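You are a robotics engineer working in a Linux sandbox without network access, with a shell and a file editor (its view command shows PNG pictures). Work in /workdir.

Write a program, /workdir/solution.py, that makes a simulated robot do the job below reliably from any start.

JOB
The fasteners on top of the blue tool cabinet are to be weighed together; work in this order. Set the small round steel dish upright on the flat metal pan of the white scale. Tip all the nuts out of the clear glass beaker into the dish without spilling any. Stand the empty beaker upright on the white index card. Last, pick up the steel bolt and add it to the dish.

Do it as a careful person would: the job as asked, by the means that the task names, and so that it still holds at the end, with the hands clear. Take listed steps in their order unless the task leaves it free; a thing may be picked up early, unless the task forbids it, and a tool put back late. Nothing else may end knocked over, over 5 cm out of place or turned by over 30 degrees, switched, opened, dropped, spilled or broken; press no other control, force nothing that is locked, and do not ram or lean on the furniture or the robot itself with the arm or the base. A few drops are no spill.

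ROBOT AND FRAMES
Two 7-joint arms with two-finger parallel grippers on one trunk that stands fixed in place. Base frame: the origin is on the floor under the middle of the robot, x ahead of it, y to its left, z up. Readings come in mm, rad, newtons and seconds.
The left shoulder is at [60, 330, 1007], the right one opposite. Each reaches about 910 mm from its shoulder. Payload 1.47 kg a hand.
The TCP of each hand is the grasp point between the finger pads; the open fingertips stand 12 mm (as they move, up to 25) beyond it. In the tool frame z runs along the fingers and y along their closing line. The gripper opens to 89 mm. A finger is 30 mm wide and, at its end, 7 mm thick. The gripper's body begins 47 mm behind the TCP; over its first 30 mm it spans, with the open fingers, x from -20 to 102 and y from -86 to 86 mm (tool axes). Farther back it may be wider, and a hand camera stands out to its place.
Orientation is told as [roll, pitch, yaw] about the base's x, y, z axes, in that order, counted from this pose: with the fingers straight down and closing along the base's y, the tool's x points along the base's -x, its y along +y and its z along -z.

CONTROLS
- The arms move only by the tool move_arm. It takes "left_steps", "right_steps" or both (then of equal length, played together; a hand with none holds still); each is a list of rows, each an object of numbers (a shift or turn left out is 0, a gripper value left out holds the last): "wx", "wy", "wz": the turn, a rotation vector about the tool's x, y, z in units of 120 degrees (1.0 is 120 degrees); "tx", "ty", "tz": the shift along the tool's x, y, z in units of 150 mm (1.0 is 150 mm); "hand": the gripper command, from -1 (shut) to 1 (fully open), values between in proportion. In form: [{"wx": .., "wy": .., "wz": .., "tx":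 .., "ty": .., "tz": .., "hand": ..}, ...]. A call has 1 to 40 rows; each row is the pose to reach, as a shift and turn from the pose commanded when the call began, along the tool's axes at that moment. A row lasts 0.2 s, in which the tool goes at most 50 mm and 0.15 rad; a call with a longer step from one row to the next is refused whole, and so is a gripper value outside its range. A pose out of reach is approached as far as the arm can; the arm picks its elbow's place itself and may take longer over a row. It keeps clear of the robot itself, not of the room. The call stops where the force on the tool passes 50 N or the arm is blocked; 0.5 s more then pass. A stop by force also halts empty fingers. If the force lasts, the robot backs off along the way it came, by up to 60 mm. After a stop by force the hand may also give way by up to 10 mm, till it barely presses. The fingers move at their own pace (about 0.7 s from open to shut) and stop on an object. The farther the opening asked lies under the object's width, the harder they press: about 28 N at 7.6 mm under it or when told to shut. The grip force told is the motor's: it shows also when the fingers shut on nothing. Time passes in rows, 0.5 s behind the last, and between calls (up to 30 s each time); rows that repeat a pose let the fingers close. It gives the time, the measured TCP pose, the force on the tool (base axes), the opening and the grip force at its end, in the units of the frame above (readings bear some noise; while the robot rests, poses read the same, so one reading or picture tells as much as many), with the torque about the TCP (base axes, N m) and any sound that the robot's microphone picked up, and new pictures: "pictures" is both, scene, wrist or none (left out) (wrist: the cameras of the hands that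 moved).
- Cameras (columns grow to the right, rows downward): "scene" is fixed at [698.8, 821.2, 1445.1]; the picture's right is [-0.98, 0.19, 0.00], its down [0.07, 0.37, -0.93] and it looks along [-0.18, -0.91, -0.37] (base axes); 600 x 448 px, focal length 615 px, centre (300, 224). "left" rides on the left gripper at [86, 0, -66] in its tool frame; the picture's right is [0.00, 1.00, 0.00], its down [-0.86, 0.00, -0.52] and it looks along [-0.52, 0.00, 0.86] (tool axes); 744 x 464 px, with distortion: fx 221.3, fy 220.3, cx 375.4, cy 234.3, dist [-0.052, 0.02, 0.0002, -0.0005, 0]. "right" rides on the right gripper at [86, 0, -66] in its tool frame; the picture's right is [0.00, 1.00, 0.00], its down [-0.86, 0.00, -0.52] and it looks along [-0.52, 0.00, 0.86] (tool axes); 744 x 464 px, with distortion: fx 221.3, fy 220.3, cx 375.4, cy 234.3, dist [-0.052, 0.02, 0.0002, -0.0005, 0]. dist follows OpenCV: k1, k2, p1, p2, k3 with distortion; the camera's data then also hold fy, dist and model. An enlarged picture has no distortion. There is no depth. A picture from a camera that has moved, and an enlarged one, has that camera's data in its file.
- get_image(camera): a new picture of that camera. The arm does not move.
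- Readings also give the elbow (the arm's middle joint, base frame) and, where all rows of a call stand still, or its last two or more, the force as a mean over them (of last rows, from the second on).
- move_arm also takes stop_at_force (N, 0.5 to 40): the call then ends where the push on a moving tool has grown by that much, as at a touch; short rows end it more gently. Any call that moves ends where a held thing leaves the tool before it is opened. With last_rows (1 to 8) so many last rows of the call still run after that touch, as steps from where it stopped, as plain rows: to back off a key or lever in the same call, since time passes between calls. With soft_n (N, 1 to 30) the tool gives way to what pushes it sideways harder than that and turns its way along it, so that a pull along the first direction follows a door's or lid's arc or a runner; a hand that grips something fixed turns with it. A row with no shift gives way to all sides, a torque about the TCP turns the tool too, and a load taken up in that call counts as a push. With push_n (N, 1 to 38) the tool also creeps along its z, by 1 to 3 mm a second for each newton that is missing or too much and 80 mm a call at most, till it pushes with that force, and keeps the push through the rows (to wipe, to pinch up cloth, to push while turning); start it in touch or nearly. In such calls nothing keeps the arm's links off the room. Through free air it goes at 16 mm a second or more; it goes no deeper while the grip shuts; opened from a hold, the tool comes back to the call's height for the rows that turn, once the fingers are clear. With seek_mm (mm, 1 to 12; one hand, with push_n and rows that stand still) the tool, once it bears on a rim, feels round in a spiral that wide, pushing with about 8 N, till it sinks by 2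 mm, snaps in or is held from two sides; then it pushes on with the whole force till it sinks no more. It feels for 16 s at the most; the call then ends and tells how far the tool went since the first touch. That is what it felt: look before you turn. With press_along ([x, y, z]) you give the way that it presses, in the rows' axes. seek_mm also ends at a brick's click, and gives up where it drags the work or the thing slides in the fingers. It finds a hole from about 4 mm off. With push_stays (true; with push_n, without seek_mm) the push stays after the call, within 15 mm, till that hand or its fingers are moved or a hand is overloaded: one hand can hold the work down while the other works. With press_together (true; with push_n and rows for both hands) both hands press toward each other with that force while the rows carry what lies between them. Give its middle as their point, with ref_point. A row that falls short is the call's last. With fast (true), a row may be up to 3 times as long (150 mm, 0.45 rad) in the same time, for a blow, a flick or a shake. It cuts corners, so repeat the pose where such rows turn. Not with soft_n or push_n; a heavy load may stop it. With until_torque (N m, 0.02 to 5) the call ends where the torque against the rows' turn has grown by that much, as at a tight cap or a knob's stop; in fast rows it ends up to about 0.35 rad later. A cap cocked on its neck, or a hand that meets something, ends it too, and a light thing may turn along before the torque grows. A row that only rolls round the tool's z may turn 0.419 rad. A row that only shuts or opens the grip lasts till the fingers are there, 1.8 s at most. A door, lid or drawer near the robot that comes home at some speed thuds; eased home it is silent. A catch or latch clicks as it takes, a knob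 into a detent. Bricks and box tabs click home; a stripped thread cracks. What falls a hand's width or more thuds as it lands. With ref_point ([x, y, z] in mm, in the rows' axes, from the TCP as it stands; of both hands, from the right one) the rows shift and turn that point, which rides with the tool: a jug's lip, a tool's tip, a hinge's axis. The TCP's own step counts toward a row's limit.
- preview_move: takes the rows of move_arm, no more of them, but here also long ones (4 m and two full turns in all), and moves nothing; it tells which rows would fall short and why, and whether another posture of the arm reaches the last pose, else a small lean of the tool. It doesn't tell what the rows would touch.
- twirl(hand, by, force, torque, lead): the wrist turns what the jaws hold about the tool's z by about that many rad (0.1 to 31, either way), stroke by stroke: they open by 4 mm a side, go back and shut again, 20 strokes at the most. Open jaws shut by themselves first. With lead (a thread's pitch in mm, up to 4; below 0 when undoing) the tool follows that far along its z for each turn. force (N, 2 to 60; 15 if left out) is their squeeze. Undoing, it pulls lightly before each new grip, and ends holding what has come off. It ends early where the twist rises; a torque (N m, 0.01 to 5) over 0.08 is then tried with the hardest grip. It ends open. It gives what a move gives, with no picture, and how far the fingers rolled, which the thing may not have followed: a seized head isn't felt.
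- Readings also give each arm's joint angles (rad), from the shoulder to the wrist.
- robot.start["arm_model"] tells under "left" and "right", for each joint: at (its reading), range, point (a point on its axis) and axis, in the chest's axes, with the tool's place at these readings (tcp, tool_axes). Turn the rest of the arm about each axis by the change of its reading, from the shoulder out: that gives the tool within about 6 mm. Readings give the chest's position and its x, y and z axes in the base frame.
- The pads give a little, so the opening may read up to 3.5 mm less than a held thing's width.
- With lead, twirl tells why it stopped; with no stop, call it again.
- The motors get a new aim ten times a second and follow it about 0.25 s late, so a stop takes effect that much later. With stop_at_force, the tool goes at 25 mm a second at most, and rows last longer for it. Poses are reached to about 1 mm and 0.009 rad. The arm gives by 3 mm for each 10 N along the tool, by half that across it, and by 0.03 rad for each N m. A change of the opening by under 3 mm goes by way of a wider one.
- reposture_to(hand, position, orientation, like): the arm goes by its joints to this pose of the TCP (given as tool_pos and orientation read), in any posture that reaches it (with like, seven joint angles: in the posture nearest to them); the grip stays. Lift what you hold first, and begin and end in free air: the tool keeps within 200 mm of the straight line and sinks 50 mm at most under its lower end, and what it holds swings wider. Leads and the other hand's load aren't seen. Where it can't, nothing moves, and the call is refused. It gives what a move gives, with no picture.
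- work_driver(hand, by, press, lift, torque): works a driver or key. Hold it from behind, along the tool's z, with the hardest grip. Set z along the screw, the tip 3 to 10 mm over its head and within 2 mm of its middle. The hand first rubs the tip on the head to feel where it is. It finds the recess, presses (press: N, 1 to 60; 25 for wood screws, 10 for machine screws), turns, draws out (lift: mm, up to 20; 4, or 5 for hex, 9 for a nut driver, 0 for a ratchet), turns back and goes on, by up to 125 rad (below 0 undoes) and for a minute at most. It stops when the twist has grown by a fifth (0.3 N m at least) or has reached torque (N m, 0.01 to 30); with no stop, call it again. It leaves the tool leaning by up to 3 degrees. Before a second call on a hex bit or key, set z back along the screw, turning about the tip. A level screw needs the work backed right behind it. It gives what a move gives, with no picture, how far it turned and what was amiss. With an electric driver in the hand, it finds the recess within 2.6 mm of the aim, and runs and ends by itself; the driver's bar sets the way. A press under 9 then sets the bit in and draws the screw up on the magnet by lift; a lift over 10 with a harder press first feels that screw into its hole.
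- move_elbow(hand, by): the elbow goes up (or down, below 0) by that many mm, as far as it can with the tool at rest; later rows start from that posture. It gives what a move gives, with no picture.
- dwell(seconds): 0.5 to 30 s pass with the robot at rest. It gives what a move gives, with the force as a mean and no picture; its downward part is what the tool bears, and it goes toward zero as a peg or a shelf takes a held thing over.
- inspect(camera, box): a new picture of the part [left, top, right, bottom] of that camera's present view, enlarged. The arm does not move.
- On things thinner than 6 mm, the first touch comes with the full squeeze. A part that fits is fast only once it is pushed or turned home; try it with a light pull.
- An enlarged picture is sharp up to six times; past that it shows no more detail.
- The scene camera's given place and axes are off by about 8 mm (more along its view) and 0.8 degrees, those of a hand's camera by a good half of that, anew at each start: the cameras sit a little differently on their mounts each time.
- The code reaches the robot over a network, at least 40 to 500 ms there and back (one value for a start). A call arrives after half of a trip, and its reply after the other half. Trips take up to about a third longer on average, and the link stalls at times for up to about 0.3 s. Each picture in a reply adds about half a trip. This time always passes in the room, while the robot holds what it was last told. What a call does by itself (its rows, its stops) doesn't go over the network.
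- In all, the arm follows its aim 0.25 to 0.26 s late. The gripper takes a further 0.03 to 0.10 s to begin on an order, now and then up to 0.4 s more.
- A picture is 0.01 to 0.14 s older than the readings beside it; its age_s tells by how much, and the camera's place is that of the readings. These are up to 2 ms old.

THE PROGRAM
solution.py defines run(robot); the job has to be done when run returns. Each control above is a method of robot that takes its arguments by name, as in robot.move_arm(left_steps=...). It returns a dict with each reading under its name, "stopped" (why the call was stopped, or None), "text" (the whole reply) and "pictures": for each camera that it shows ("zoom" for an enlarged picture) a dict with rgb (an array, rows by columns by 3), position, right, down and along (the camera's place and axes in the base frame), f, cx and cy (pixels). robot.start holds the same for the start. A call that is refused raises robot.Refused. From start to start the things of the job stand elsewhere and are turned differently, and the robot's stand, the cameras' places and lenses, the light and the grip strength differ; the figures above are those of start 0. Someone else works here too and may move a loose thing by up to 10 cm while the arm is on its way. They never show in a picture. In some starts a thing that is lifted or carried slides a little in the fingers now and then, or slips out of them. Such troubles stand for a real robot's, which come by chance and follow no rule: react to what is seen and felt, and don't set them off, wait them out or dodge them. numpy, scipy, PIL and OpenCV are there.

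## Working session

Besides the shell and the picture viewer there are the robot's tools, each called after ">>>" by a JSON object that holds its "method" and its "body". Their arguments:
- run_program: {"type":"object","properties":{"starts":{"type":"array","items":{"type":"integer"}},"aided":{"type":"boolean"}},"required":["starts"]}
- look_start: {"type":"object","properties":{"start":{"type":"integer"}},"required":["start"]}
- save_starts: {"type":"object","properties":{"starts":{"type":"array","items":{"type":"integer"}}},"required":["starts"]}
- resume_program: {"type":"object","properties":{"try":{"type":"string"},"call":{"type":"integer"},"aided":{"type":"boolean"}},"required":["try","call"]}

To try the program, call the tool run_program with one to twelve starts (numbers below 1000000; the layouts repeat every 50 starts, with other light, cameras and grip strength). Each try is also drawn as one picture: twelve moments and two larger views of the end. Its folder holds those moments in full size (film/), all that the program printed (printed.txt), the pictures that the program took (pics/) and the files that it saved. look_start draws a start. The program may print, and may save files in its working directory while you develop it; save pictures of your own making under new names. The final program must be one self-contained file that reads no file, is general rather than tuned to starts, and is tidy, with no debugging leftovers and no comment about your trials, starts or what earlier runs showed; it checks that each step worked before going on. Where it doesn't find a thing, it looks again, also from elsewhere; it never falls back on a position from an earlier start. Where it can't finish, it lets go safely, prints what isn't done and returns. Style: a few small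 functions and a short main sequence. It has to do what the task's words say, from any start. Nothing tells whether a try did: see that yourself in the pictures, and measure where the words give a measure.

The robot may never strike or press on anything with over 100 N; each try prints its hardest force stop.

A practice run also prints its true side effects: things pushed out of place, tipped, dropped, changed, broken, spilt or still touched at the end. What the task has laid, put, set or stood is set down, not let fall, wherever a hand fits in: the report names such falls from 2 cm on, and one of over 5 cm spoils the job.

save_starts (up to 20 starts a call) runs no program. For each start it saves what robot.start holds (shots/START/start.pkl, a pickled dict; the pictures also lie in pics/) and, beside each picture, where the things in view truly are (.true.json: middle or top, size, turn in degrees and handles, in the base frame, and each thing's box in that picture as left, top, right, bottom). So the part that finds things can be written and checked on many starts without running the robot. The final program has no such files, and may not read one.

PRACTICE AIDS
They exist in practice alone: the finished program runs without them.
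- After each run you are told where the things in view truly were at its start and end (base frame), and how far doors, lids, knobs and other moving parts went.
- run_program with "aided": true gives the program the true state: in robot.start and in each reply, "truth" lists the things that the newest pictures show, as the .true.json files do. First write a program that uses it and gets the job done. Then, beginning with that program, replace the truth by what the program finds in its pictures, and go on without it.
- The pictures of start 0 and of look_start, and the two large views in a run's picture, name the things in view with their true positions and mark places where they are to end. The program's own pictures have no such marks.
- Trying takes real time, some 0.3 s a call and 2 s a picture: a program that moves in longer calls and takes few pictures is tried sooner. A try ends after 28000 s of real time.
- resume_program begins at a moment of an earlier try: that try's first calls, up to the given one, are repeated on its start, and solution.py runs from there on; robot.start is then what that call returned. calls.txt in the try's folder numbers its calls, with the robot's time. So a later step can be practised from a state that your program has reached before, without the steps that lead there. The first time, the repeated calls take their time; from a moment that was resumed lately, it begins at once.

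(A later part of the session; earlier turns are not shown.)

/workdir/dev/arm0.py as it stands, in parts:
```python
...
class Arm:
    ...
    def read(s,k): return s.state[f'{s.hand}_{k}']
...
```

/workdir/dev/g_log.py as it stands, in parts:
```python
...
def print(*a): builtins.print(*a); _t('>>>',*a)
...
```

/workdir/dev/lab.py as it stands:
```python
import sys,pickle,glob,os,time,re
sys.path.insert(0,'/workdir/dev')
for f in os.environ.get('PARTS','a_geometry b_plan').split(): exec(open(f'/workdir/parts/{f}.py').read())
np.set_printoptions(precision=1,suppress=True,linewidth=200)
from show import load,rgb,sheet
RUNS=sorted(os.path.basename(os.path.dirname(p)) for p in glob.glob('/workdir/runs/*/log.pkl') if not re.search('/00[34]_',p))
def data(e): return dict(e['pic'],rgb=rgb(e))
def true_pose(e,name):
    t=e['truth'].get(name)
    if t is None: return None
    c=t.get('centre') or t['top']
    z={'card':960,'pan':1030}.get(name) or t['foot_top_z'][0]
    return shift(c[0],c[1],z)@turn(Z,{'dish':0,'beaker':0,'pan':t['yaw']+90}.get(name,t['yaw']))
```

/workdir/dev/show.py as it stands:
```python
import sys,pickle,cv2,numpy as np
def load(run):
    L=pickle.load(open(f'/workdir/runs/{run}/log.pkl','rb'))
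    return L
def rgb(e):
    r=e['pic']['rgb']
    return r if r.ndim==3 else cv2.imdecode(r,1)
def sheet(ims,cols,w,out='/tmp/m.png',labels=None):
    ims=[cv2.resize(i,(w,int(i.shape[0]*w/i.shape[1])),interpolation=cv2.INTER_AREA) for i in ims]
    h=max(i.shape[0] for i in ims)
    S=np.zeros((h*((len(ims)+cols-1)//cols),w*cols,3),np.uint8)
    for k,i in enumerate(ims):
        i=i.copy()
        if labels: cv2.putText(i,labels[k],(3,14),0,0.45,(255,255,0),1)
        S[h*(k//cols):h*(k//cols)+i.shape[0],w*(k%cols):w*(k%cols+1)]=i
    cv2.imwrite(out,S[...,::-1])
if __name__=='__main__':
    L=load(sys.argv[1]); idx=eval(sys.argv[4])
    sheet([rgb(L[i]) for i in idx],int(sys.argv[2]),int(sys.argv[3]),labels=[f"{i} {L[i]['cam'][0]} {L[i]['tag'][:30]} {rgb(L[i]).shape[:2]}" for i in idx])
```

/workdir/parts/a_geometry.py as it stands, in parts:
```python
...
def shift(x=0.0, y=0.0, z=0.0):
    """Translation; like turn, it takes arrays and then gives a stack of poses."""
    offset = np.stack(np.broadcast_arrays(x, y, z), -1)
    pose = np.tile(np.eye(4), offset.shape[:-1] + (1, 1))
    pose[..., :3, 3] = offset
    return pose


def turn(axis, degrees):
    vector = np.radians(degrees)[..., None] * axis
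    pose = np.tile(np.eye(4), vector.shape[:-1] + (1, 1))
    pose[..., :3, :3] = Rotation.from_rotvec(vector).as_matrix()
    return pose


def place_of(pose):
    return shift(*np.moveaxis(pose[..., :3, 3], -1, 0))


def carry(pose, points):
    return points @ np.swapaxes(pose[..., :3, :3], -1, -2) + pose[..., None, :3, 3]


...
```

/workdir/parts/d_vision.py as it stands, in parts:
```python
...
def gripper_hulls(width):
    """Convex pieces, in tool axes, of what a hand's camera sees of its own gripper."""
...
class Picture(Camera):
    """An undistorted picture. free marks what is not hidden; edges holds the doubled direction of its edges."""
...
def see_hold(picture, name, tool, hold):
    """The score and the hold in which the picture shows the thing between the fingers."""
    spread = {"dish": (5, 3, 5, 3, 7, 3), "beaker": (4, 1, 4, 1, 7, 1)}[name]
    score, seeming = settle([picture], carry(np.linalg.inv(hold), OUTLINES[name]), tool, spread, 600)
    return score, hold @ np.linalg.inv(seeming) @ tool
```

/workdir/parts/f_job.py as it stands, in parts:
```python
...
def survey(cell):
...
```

View /tmp/m.png

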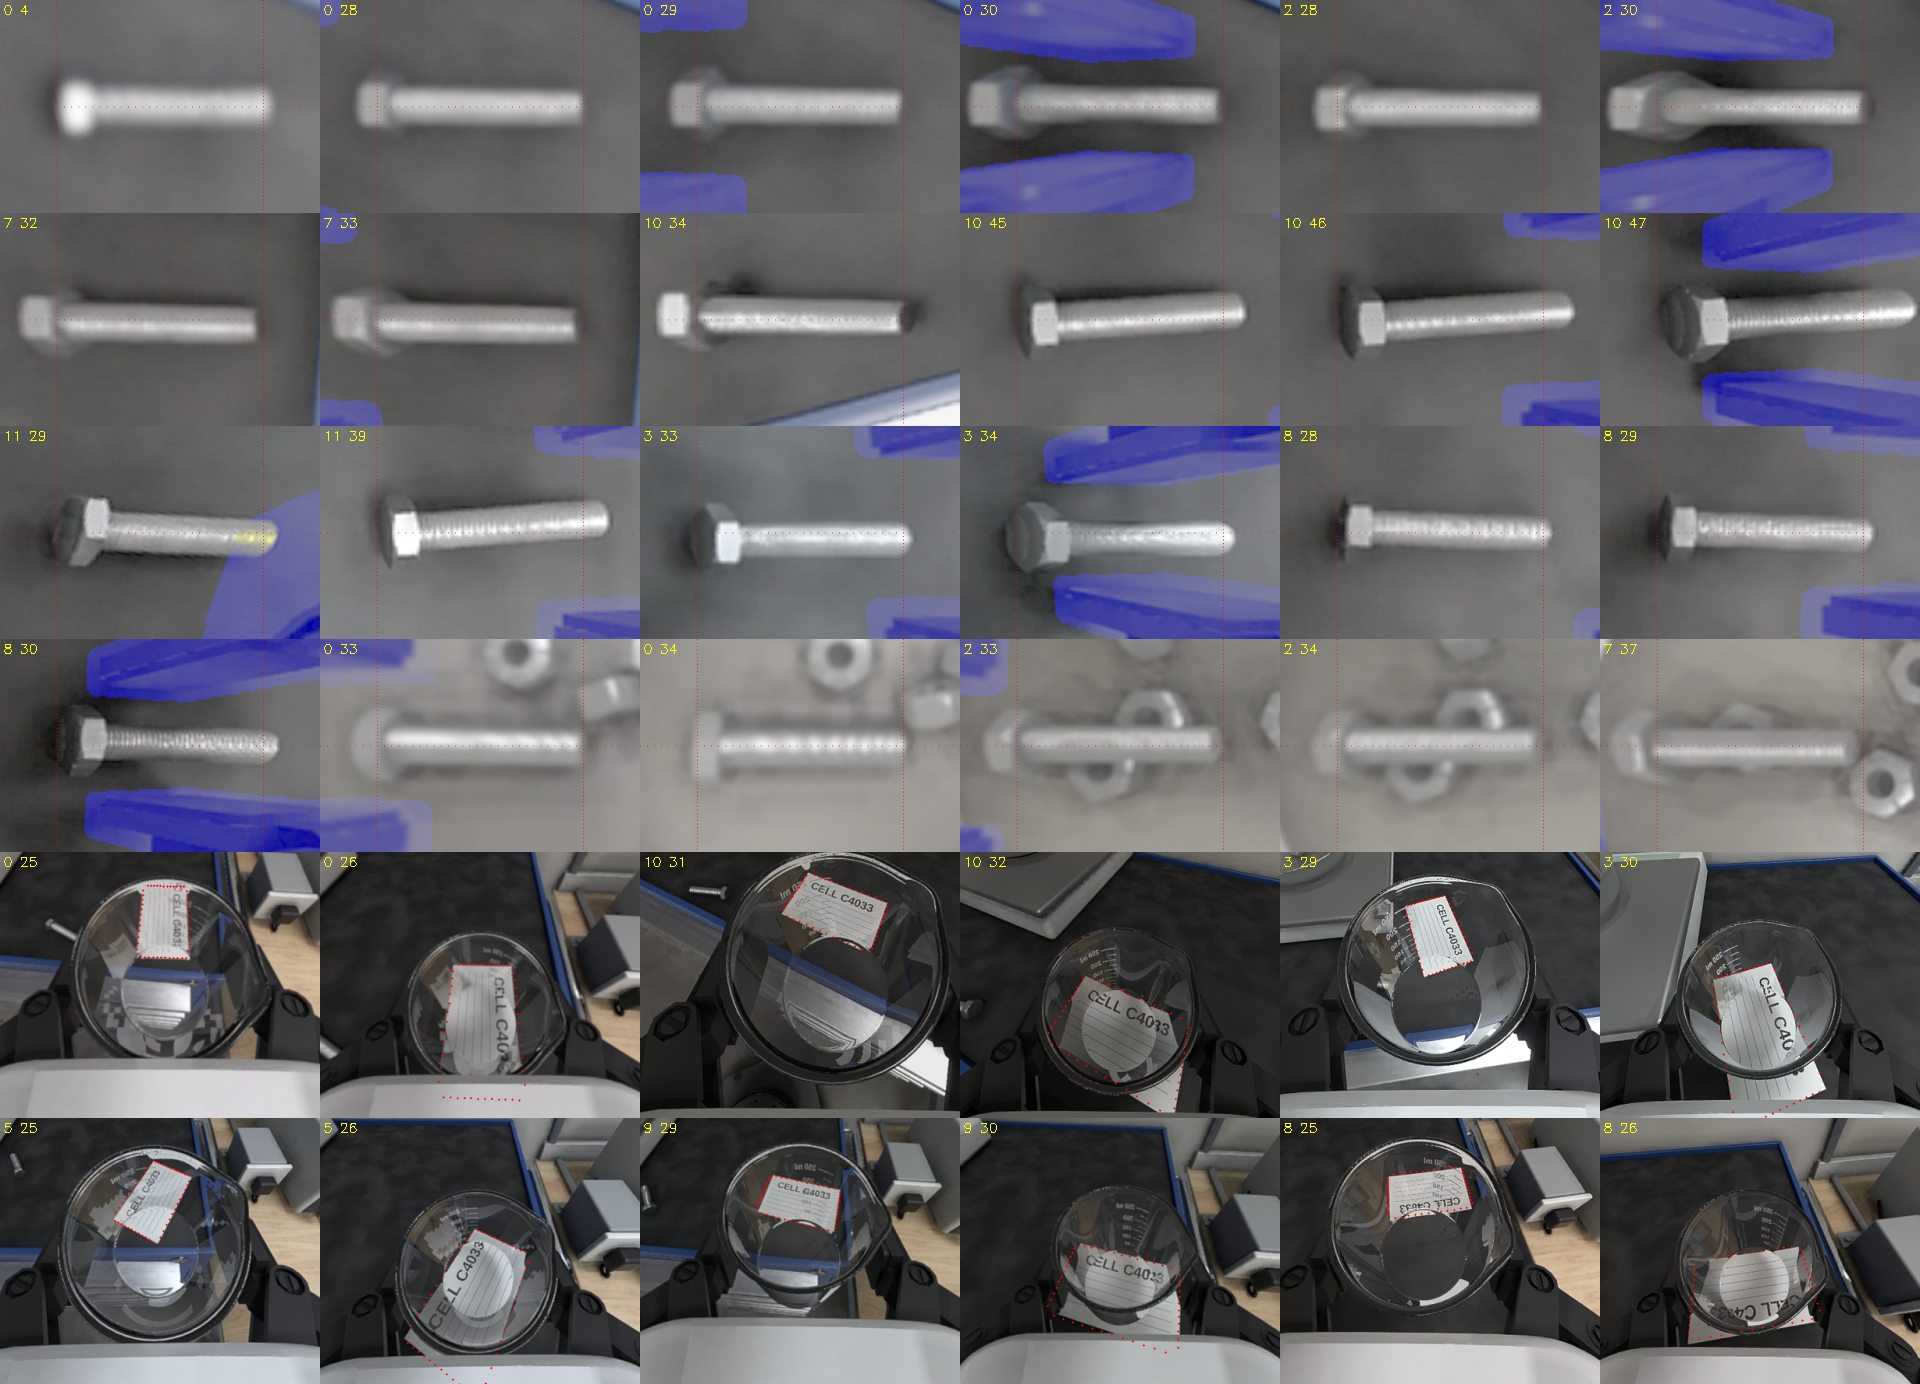

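```bash
cd /workdir && cat > /tmp/t14.py <<'EOF'
import os; os.environ['PARTS']='a_geometry b_plan d_vision'
exec(open('/workdir/dev/lab.py').read())
SV=pickle.load(open('/workdir/dev/survey.pkl','rb'))
def tp(e,n):
    P=true_pose(e,n)
    if P is not None and n=='beaker': P=place_of(P@turn(Z,e['truth']['beaker']['yaw'])@shift(2))
    return P
for run in RUNS:
    L=load(run); W,C=SV[run]; holds={}; out={'dish':'','beaker':''}
    for i,e in enumerate(L):
        t=e['tag']; n='dish' if t.startswith('set_dish') else 'beaker' if t.startswith(('pour','stand')) else None
        if n is None: continue
        if 'pick_up/check' in t: holds[n]=np.linalg.inv(tp(e,n))@e['tool']; continue
        if not {'dish':3,'beaker':60}[n]<e['w']<{'dish':14,'beaker':80}[n]: continue
        p=Picture(data(e),C[e['cam']],[carry(e['tool'],h) for h in gripper_hulls(e['w'])]); t0=time.time()
        sc,h=see_hold(p,n,e['tool'],holds[n]); P=e['tool']@np.linalg.inv(h); tr=e['truth'][n]
        mid=carry(P,np.array([[0,0,{'dish':21,'beaker':47.5}[n]]]))[0]
        out[n]+=' [%.2f %.0f/%d e%.0f]'%(sc,np.degrees(np.arccos(P[2,2])),tr['tilt'],np.linalg.norm(mid-tr['centre']))
    print(run,out['dish'],'|',out['beaker'],'%.1f'%(time.time()-t0))
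EOF
OMP_NUM_THREADS=1 timeout 570 python3 /tmp/t14.py 2>&1
```

```text
005_start0  [0.88 3/3 e2] [0.83 5/3 e3] |  [0.75 1/1 e1] [0.79 2/1 e3] [0.77 42/40 e2] [0.77 76/75 e2] [0.77 120/119 e2] [0.72 77/76 e2] [0.70 2/3 e2] [0.58 1/3 e3] 0.3
005_start2  [0.91 7/8 e2] [0.83 7/6 e3] |  [0.72 1/0 e5] [0.81 0/0 e2] [0.82 40/40 e2] [0.80 75/75 e2] [0.85 118/118 e1] [0.84 75/75 e2] [0.80 1/0 e4] [0.79 1/0 e1] 0.2
005_start7  [0.91 8/9 e1] [0.85 8/8 e2] |  [0.63 1/0 e4] [0.78 0/0 e3] [0.75 39/40 e2] [0.79 74/75 e1] [0.81 118/118 e2] [0.82 76/75 e2] [0.84 1/0 e2] [0.75 1/0 e3] 0.2
006_start10  [0.89 5/5 e2] [0.77 4/4 e1] |  [0.73 0/0 e5] [0.77 1/0 e5] [0.85 1/0 e4] [0.83 40/40 e4] [0.81 75/75 e5] [0.81 118/118 e5] [0.80 75/75 e5] [0.78 2/2 e3] [0.76 1/2 e4] 0.2
006_start11  [0.85 7/7 e3] [0.86 8/8 e1] |  [0.70 1/1 e3] [0.80 1/0 e5] [0.85 40/40 e4] [0.78 75/75 e4] [0.80 118/118 e4] [0.80 73/72 e4] [0.90 6/7 e2] [0.74 5/7 e3] 0.2
006_start3  [0.93 3/4 e2] [0.82 2/3 e2] |  [0.79 1/1 e1] [0.81 0/0 e2] [0.81 40/40 e3] [0.85 75/75 e2] [0.90 118/119 e2] [0.89 75/75 e1] [0.84 1/0 e1] [0.71 1/0 e3] 0.2
006_start4  [0.92 5/4 e1] [0.79 4/3 e1] |  [0.81 0/1 e2] [0.83 1/0 e2] [0.84 40/40 e2] [0.83 76/75 e2] [0.84 118/118 e2] [0.81 76/75 e2] [0.85 0/0 e2] [0.83 1/1 e3] 0.2
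006_start5  [0.96 4/4 e1] [0.83 3/3 e3] |  [0.70 0/0 e3] [0.82 2/2 e1] [0.82 38/38 e1] [0.82 73/73 e2] [0.80 112/111 e2] [0.83 69/69 e1] [0.77 10/11 e2] [0.90 11/11 e2] 0.3
006_start6  [0.91 6/7 e2] [0.84 6/6 e3] |  [0.77 1/0 e1] [0.83 1/0 e2] [0.80 40/40 e2] [0.84 74/75 e2] [0.82 118/118 e2] [0.80 75/75 e1] [0.87 0/1 e1] [0.78 1/0 e1] 0.3
006_start8  [0.90 5/5 e6] [0.85 5/5 e8] |  [0.75 1/0 e3] [0.84 1/0 e3] [0.77 40/40 e3] [0.84 75/75 e2] [0.87 115/116 e3] [0.86 73/73 e3] [0.88 3/3 e2] [0.82 4/3 e3] 0.4
006_start9  [0.94 3/4 e2] [0.85 3/3 e6] |  [0.72 1/1 e3] [0.78 1/0 e2] [0.78 42/40 e2] [0.75 75/75 e2] [0.77 119/118 e2] [0.75 76/76 e2] [0.86 1/0 e3] [0.75 1/0 e2] 0.3
```

```bash
cd /workdir && ls -la . parts dev runs && cat parts/a_geometry.py parts/b_plan.py
```

```text
.:
total 68
drwxr-xr-x  8 agent agent  4096 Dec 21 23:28 .
drwxr-xr-x 22 root  root   4096 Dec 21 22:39 ..
drwxr-xr-x  2 agent agent  4096 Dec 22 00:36 dev
drwxr-xr-x  2 agent agent  4096 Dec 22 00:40 parts
drwxr-xr-x  2 agent agent  4096 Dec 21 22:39 pics
drwxr-xr-x 15 agent agent  4096 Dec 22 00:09 runs
drwxr-xr-x 32 agent agent  4096 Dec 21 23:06 shots
-rw-r--r--  1 agent agent 35974 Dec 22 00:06 solution.py
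drwxr-xr-x  3 agent agent  4096 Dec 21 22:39 start0

dev:
total 120
drwxr-xr-x 2 agent agent  4096 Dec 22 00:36 .
drwxr-xr-x 8 agent agent  4096 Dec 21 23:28 ..
-rw-r--r-- 1 agent agent  3639 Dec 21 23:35 arm0.py
-rw-r--r-- 1 agent agent  2914 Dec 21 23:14 base.py
-rw-r--r-- 1 agent agent  3908 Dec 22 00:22 corr.pkl
-rw-r--r-- 1 agent agent  2291 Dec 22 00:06 d_stub.py
-rw-r--r-- 1 agent agent 11097 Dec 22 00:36 d_vision_v1.py
-rw-r--r-- 1 agent agent  1295 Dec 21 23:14 e1.py
-rw-r--r-- 1 agent agent  2646 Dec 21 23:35 e2.py
-rw-r--r-- 1 agent agent  3088 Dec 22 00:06 g_log.py
-rw-r--r-- 1 agent agent  1441 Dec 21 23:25 geo.py
-rw-r--r-- 1 agent agent   713 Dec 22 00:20 lab.py
-rw-r--r-- 1 agent agent   141 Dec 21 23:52 mk_aided.sh
-rw-r--r-- 1 agent agent   612 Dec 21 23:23 mont.py
-rw-r--r-- 1 agent agent  3247 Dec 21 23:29 p1.py
-rw-r--r-- 1 agent agent  2622 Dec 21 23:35 p1f.py
-rw-r--r-- 1 agent agent   999 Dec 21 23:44 p2.py
-rw-r--r-- 1 agent agent   796 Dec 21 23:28 plan_try.py
-rw-r--r-- 1 agent agent   912 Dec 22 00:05 show.py
-rw-r--r-- 1 agent agent  7516 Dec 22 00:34 sift.pkl
-rw-r--r-- 1 agent agent 14678 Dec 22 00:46 survey.pkl
-rw-r--r-- 1 agent agent   880 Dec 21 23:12 tab.py
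-rw-r--r-- 1 agent agent  3928 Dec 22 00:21 v1.py
-rw-r--r-- 1 agent agent  1262 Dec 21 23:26 vis0.py

parts:
total 60
drwxr-xr-x 2 agent agent  4096 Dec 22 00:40 .
drwxr-xr-x 8 agent agent  4096 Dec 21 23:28 ..
-rw-r--r-- 1 agent agent  3294 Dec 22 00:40 a_geometry.py
-rw-r--r-- 1 agent agent  8156 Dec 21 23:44 b_plan.py
-rw-r--r-- 1 agent agent  7851 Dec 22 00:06 c_paths.py
-rw-r--r-- 1 agent agent 14385 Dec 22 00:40 d_vision.py
-rw-r--r-- 1 agent agent  4301 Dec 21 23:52 e_arm.py
-rw-r--r-- 1 agent agent  7058 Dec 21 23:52 f_job.py

runs:
total 60
drwxr-xr-x 15 agent agent 4096 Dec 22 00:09 .
drwxr-xr-x  8 agent agent 4096 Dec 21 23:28 ..
drwxr-xr-x  4 agent agent 4096 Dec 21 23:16 003_start1
drwxr-xr-x  4 agent agent 4096 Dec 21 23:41 004_start1
drwxr-xr-x  4 agent agent 4096 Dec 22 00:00 005_start0
drwxr-xr-x  4 agent agent 4096 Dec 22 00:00 005_start2
drwxr-xr-x  4 agent agent 4096 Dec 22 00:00 005_start7
drwxr-xr-x  4 agent agent 4096 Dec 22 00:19 006_start10
drwxr-xr-x  4 agent agent 4096 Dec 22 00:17 006_start11
drwxr-xr-x  4 agent agent 4096 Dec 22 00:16 006_start3
drwxr-xr-x  4 agent agent 4096 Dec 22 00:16 006_start4
drwxr-xr-x  4 agent agent 4096 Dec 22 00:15 006_start5
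drwxr-xr-x  4 agent agent 4096 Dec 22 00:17 006_start6
drwxr-xr-x  4 agent agent 4096 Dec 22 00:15 006_start8
drwxr-xr-x  4 agent agent 4096 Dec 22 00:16 006_start9
"""Weigh the fasteners: dish onto the scale, nuts into the dish, beaker onto the card, bolt into the dish.

Lengths are in mm, angles in degrees (joints in rad), poses are 4x4 matrices in the base frame.
"""
from collections import namedtuple
from functools import partial
from itertools import combinations

import cv2
import numpy as np
from scipy.optimize import least_squares
from scipy.spatial.transform import Rotation

HANDS = ("left", "right")
X, Y, Z = np.eye(3)

# Sizes of the things; heights count from the mat on top of the cabinet.
CABINET, CABINET_HEIGHT, CABINET_LIP = (458, 674), 960, 12
SCALE, PAN, PAN_HEIGHT, PAN_TO_SCALE = (295, 270), (229, 268), 70, 32
DISH_RADIUS, DISH_HEIGHT, DISH_FLOOR, DISH_FLARE = 73, 42, 14, 15
BEAKER_RADIUS, BEAKER_HEIGHT = 35.5, 95
CARD = (127, 76)
BOLT_LENGTH, BOLT_HEIGHT = 58, 17
OPEN = 89


# ---------------------------------------------------------------- geometry

def shift(x=0.0, y=0.0, z=0.0):
    """Translation; like turn, it takes arrays and then gives a stack of poses."""
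    offset = np.stack(np.broadcast_arrays(x, y, z), -1)
    pose = np.tile(np.eye(4), offset.shape[:-1] + (1, 1))
    pose[..., :3, 3] = offset
    return pose


def turn(axis, degrees):
    vector = np.radians(degrees)[..., None] * axis
    pose = np.tile(np.eye(4), vector.shape[:-1] + (1, 1))
    pose[..., :3, :3] = Rotation.from_rotvec(vector).as_matrix()
    return pose


def place_of(pose):
    return shift(*np.moveaxis(pose[..., :3, 3], -1, 0))


def carry(pose, points):
    return points @ np.swapaxes(pose[..., :3, :3], -1, -2) + pose[..., None, :3, 3]


def heading(vector):
    return np.degrees(np.arctan2(vector[..., 1], vector[..., 0]))


def gap(a, b):
    """Shift and rotation vector, in base axes, that lead from pose a to pose b."""
    spin = Rotation.from_matrix(b[..., :3, :3] @ np.swapaxes(a[..., :3, :3], -1, -2))
    return b[..., :3, 3] - a[..., :3, 3], spin.as_rotvec()


def between(a, b, count):
    """count evenly spaced poses after a, the last one being b."""
    move, spin = gap(a, b)
    poses = []
    for part in np.arange(1, count + 1) / count:
        pose = turn(spin, np.degrees(part)) @ a
        pose[..., :3, 3] = a[..., :3, 3] + part * move
        poses.append(pose)
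    return poses


def grid(xs, ys, zs):
    return np.stack(np.meshgrid(xs, ys, zs, indexing="ij"), -1).reshape(-1, 3).astype(float)


def box_distance(points, pose, size):
    """Signed distance to a box that stands on pose."""
    local = (points - pose[:3, 3]) @ pose[:3, :3] - Z * size[2] / 2
    outside = np.abs(local) - np.divide(size, 2)
    return np.linalg.norm(np.maximum(outside, 0), axis=-1) + np.minimum(outside.max(-1), 0)


def cylinder_distance(points, pose, radius, height):
    local = points - pose[:3, 3]
    side, top = np.hypot(local[..., 0], local[..., 1]) - radius, local[..., 2] - height
    return np.hypot(np.maximum(side, 0), np.maximum(top, 0)) + np.minimum(np.maximum(side, top), 0)


def distance(a, b):
    return np.linalg.norm(gap(a, b)[0], axis=-1)


def raised(pose, height):
    """pose, moved straight up or down to that height."""
    return shift(z=height - pose[..., 2, 3]) @ pose


FINGERS_DOWN = turn(Y, 180)


class Trouble(Exception):
    """A move or a look did not turn out as it should."""


# ---------------------------------------------------------------- planning

class Chain:
    """Kinematics of one arm, for many postures at once."""

    def __init__(self, start, hand):
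        model = start["arm_model"][hand]
        self.zero, self.axes = np.array(model["at"]), np.array(model["axis"])
        self.low, self.high = np.array(model["range"]).T
        self.points = np.array(model["point"]) + start["chest position"]
        self.tool = shift(*np.add(model["tcp"], start["chest position"]))
        self.tool[:3, :3] = np.transpose(model["tool_axes"])
        self.shoulder = self.points[0]
        self.sense = np.sign(self.axes[0, 2])

    def forward(self, joints):
        pose, points, axes = np.tile(np.eye(4), (len(joints), 1, 1)), [], []
        for j in range(7):
            points.append(carry(pose, self.points[j:j + 1])[:, 0])
            axes.append(pose[:, :3, :3] @ self.axes[j])
            swing = turn(self.axes[j], np.degrees(joints[:, j] - self.zero[j]))
            swing[:, :3, 3] = self.points[j] - swing[:, :3, :3] @ self.points[j]
            pose = pose @ swing
        return pose @ self.tool, np.stack(points, 1), np.stack(axes, 1)

    def follow(self, joints, goal, rounds=2):
        """The smallest joint motion towards goal; also the miss in mm and the joints' places."""
        for remaining in range(rounds, -1, -1):
            tool, points, axes = self.forward(joints)
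            move, spin = gap(tool, goal)
            miss = np.hstack([move, 200 * spin])
            if not remaining:
                return joints, np.linalg.norm(miss, axis=1), points
            slope = np.concatenate([np.cross(axes, tool[:, None, :3, 3] - points), 200 * axes], 2)
            step = (slope @ np.linalg.solve(slope.swapaxes(1, 2) @ slope + 60 * np.eye(6), miss[..., None]))[..., 0]
            joints = joints + step / np.maximum(1, np.abs(step).max(1, keepdims=True) / 0.5)

    def bearing(self, pose):
        return heading(pose[..., :3, 3] - self.shoulder)

    def posture(self, goal, swivel):
        """An elbow-up posture for goal, with the elbow swung aside by about swivel."""
        wrist = (goal @ shift(z=-WRIST_BEHIND))[:, :3, 3]
        joints = np.tile([0, -0.2, 0, 1.2, 0, 1.0, 0], (len(goal), 1))
        joints[:, 0] = self.sense * np.radians(heading(wrist - self.shoulder)) + np.radians(swivel)
        joints[:, 2] = -np.radians(swivel)
        tool = self.forward(joints)[0]
        joints[:, 6] = self.sense * (gap(tool, goal)[1] * tool[:, :3, 2]).sum(1)
        joints = self.follow(joints, goal, 9)[0]
        joints[:, ::2] = (joints[:, ::2] + np.pi) % (2 * np.pi) - np.pi
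        return joints


WRIST_BEHIND, LINK_RADIUS, ARM_LENGTH = 247, 48, 649


def fingertip(width):
    """How far the fingertips stand beyond the TCP."""
    return 12 + 13 * np.sqrt(1 - min(width / OPEN, 1) ** 2)


def finger_points(width):
    sides = np.array([-1, 1])
    return grid((-15, 15), sides * (width / 2 + 8), fingertip(width) - np.array([0, 30]))


def hand_points(width):
    """Points on the outline of the knuckles, the gripper's body and what is mounted on it."""
    sides = np.array([-1, 1])
    return np.vstack([
        grid((-14, 14), sides * (width / 2 + 24), [fingertip(width) - 42]),
        grid((-10, 10), sides * (width / 2 + 42), (-50, -75)),
        grid((-24, 24), (-48, -16, 16, 48), [-47]),
        grid((-36, 0, 36), (-57, 0, 57), (-85, -120, -150)),
        grid([-58], (-22, 22), (-78, -118)),
        grid((75, 104), (-14, 14), (-62, -95))])


def link_points(tool, joints):
    """Centres of balls that fill the arm from the elbow to the flange."""
    elbow, wrist = joints[:, 3], joints[:, 5]
    flange, knee = (tool @ shift(z=-175))[:, :3, 3], (tool @ shift(z=-WRIST_BEHIND))[:, :3, 3]
    forearm = [elbow + part * (wrist - elbow) for part in (0, 0.25, 0.5, 0.75, 1)]
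    return np.stack(forearm + [(wrist + knee) / 2, knee, flange], 1)


def room_distance(points, world):
    """Distance to the mat, the wall behind, the box on that wall and what stands beside the cabinet."""
    x, y, z = np.moveaxis((points - world["cabinet"][:3, 3]) @ world["cabinet"][:3, :3], -1, 0)
    depth, width = np.divide(CABINET, 2)
    return np.minimum.reduce([
        z, depth + 10 - x,
        np.maximum.reduce([80 - x, 380 - z, np.abs(y) - 190]),
        np.maximum.reduce([width + 70 - np.abs(y), z - 130, -120 - x])])


def things_distance(points, world, ignore):
    local = (points - world["cabinet"][:3, 3]) @ world["cabinet"][:3, :3]
    to_lip = np.min(np.divide(CABINET, 2) - 9 - np.abs(local[..., :2]), -1)
    distances = [np.maximum(to_lip, local[..., 2] - CABINET_LIP)]
    shapes = {
        "pan": lambda pose: box_distance(points, pose @ shift(PAN_TO_SCALE, 0, -PAN_HEIGHT), (*SCALE, PAN_HEIGHT)),
        "dish": lambda pose: cylinder_distance(points, pose, DISH_RADIUS + 2, DISH_HEIGHT),
        "beaker": lambda pose: cylinder_distance(points, pose, BEAKER_RADIUS + 3, BEAKER_HEIGHT),
        "bolt": lambda pose: box_distance(points, pose, (BOLT_LENGTH, 20, BOLT_HEIGHT))}
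    distances += [shape(world[name]) for name, shape in shapes.items() if name in world and name not in ignore]
    return np.minimum.reduce(distances)


def clearance(tool, joints, world, width, ignore):
    """The least distance of fingers, hand and arm from all but the ignored things."""
    hand, links = carry(tool, hand_points(width)), link_points(tool, joints)
    return np.minimum.reduce([
        things_distance(carry(tool, finger_points(width)), world, ignore).min(1) + 10,
        np.minimum(room_distance(hand, world), things_distance(hand, world, ignore)).min(1),
        np.minimum(room_distance(links, world), things_distance(links, world, ignore)).min(1) - LINK_RADIUS - 5])


Leg = namedtuple("Leg", "goals width ignore cost", defaults=((), 0))


def judge(chain, joints, legs, world, came_from=None):
    """Cost and safety of each candidate path; came_from is a posture that is left by the joints."""
    tool, margins, cost = chain.forward(joints)[0], [], sum(leg.cost for leg in legs)
    for part in np.linspace(0.15, 0.85, 5) if came_from is not None else ():
        passing, points, _ = chain.forward(came_from + part * (joints - came_from))
        margins.append([clearance(passing, points, world, OPEN, ()) - 25] + [np.full(len(joints), 99)] * 3)
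    for goals, width, ignore, _ in legs:
        for goal in goals:
            goal = np.broadcast_to(goal, tool.shape)
            move, spin = gap(tool, goal)
            steps = np.median(np.maximum(np.linalg.norm(move, axis=1) / 60, np.linalg.norm(spin, axis=1) / 0.2))
            for tool in between(tool, goal, int(steps) + 1):
                before = joints
                joints, miss, points = chain.follow(joints, tool)
                cost = cost + np.abs(joints - before).sum(1)
                stretch = np.linalg.norm(points[:, 5] - chain.shoulder, axis=1)
                margins.append([
                    clearance(tool, points, world, width, ignore),
                    np.minimum(joints - chain.low, chain.high - joints).min(1) * 60,
                    np.minimum(ARM_LENGTH - stretch, stretch - 210) / 2,
                    10 - miss])
    shortfall = np.maximum(np.array([[25], [25], [20], [9]]) - margins, 0) ** 2
    return cost + (shortfall.max(0) / 15 + shortfall.sum(0) / 60).sum(0), np.min(margins, (0, 1)) > 4


def search(price, bounds, seeds=(), count=480):
    """Evolve the parameters within bounds that price likes best: (cost, parameters), or None if none is safe."""
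    random = np.random.default_rng(0)
    low, high = np.array(bounds, float).T
    params = np.vstack([random.uniform(low, high, (count, len(low))), *seeds])
    for spread in (0.1, 0.06, 0.03, None):
        cost, safe = price(*params.T)
        order = np.argsort(cost + 1000 * ~safe)
        if spread is None:
            return (cost[order[0]], params[order[0]]) if safe[order[0]] else None
        best = params[order[:12]]
        noise = random.normal(0, spread, (count // 24, *best.shape)) * (high - low)
        params = np.vstack([best, *np.clip(best + noise, low, high)])
```

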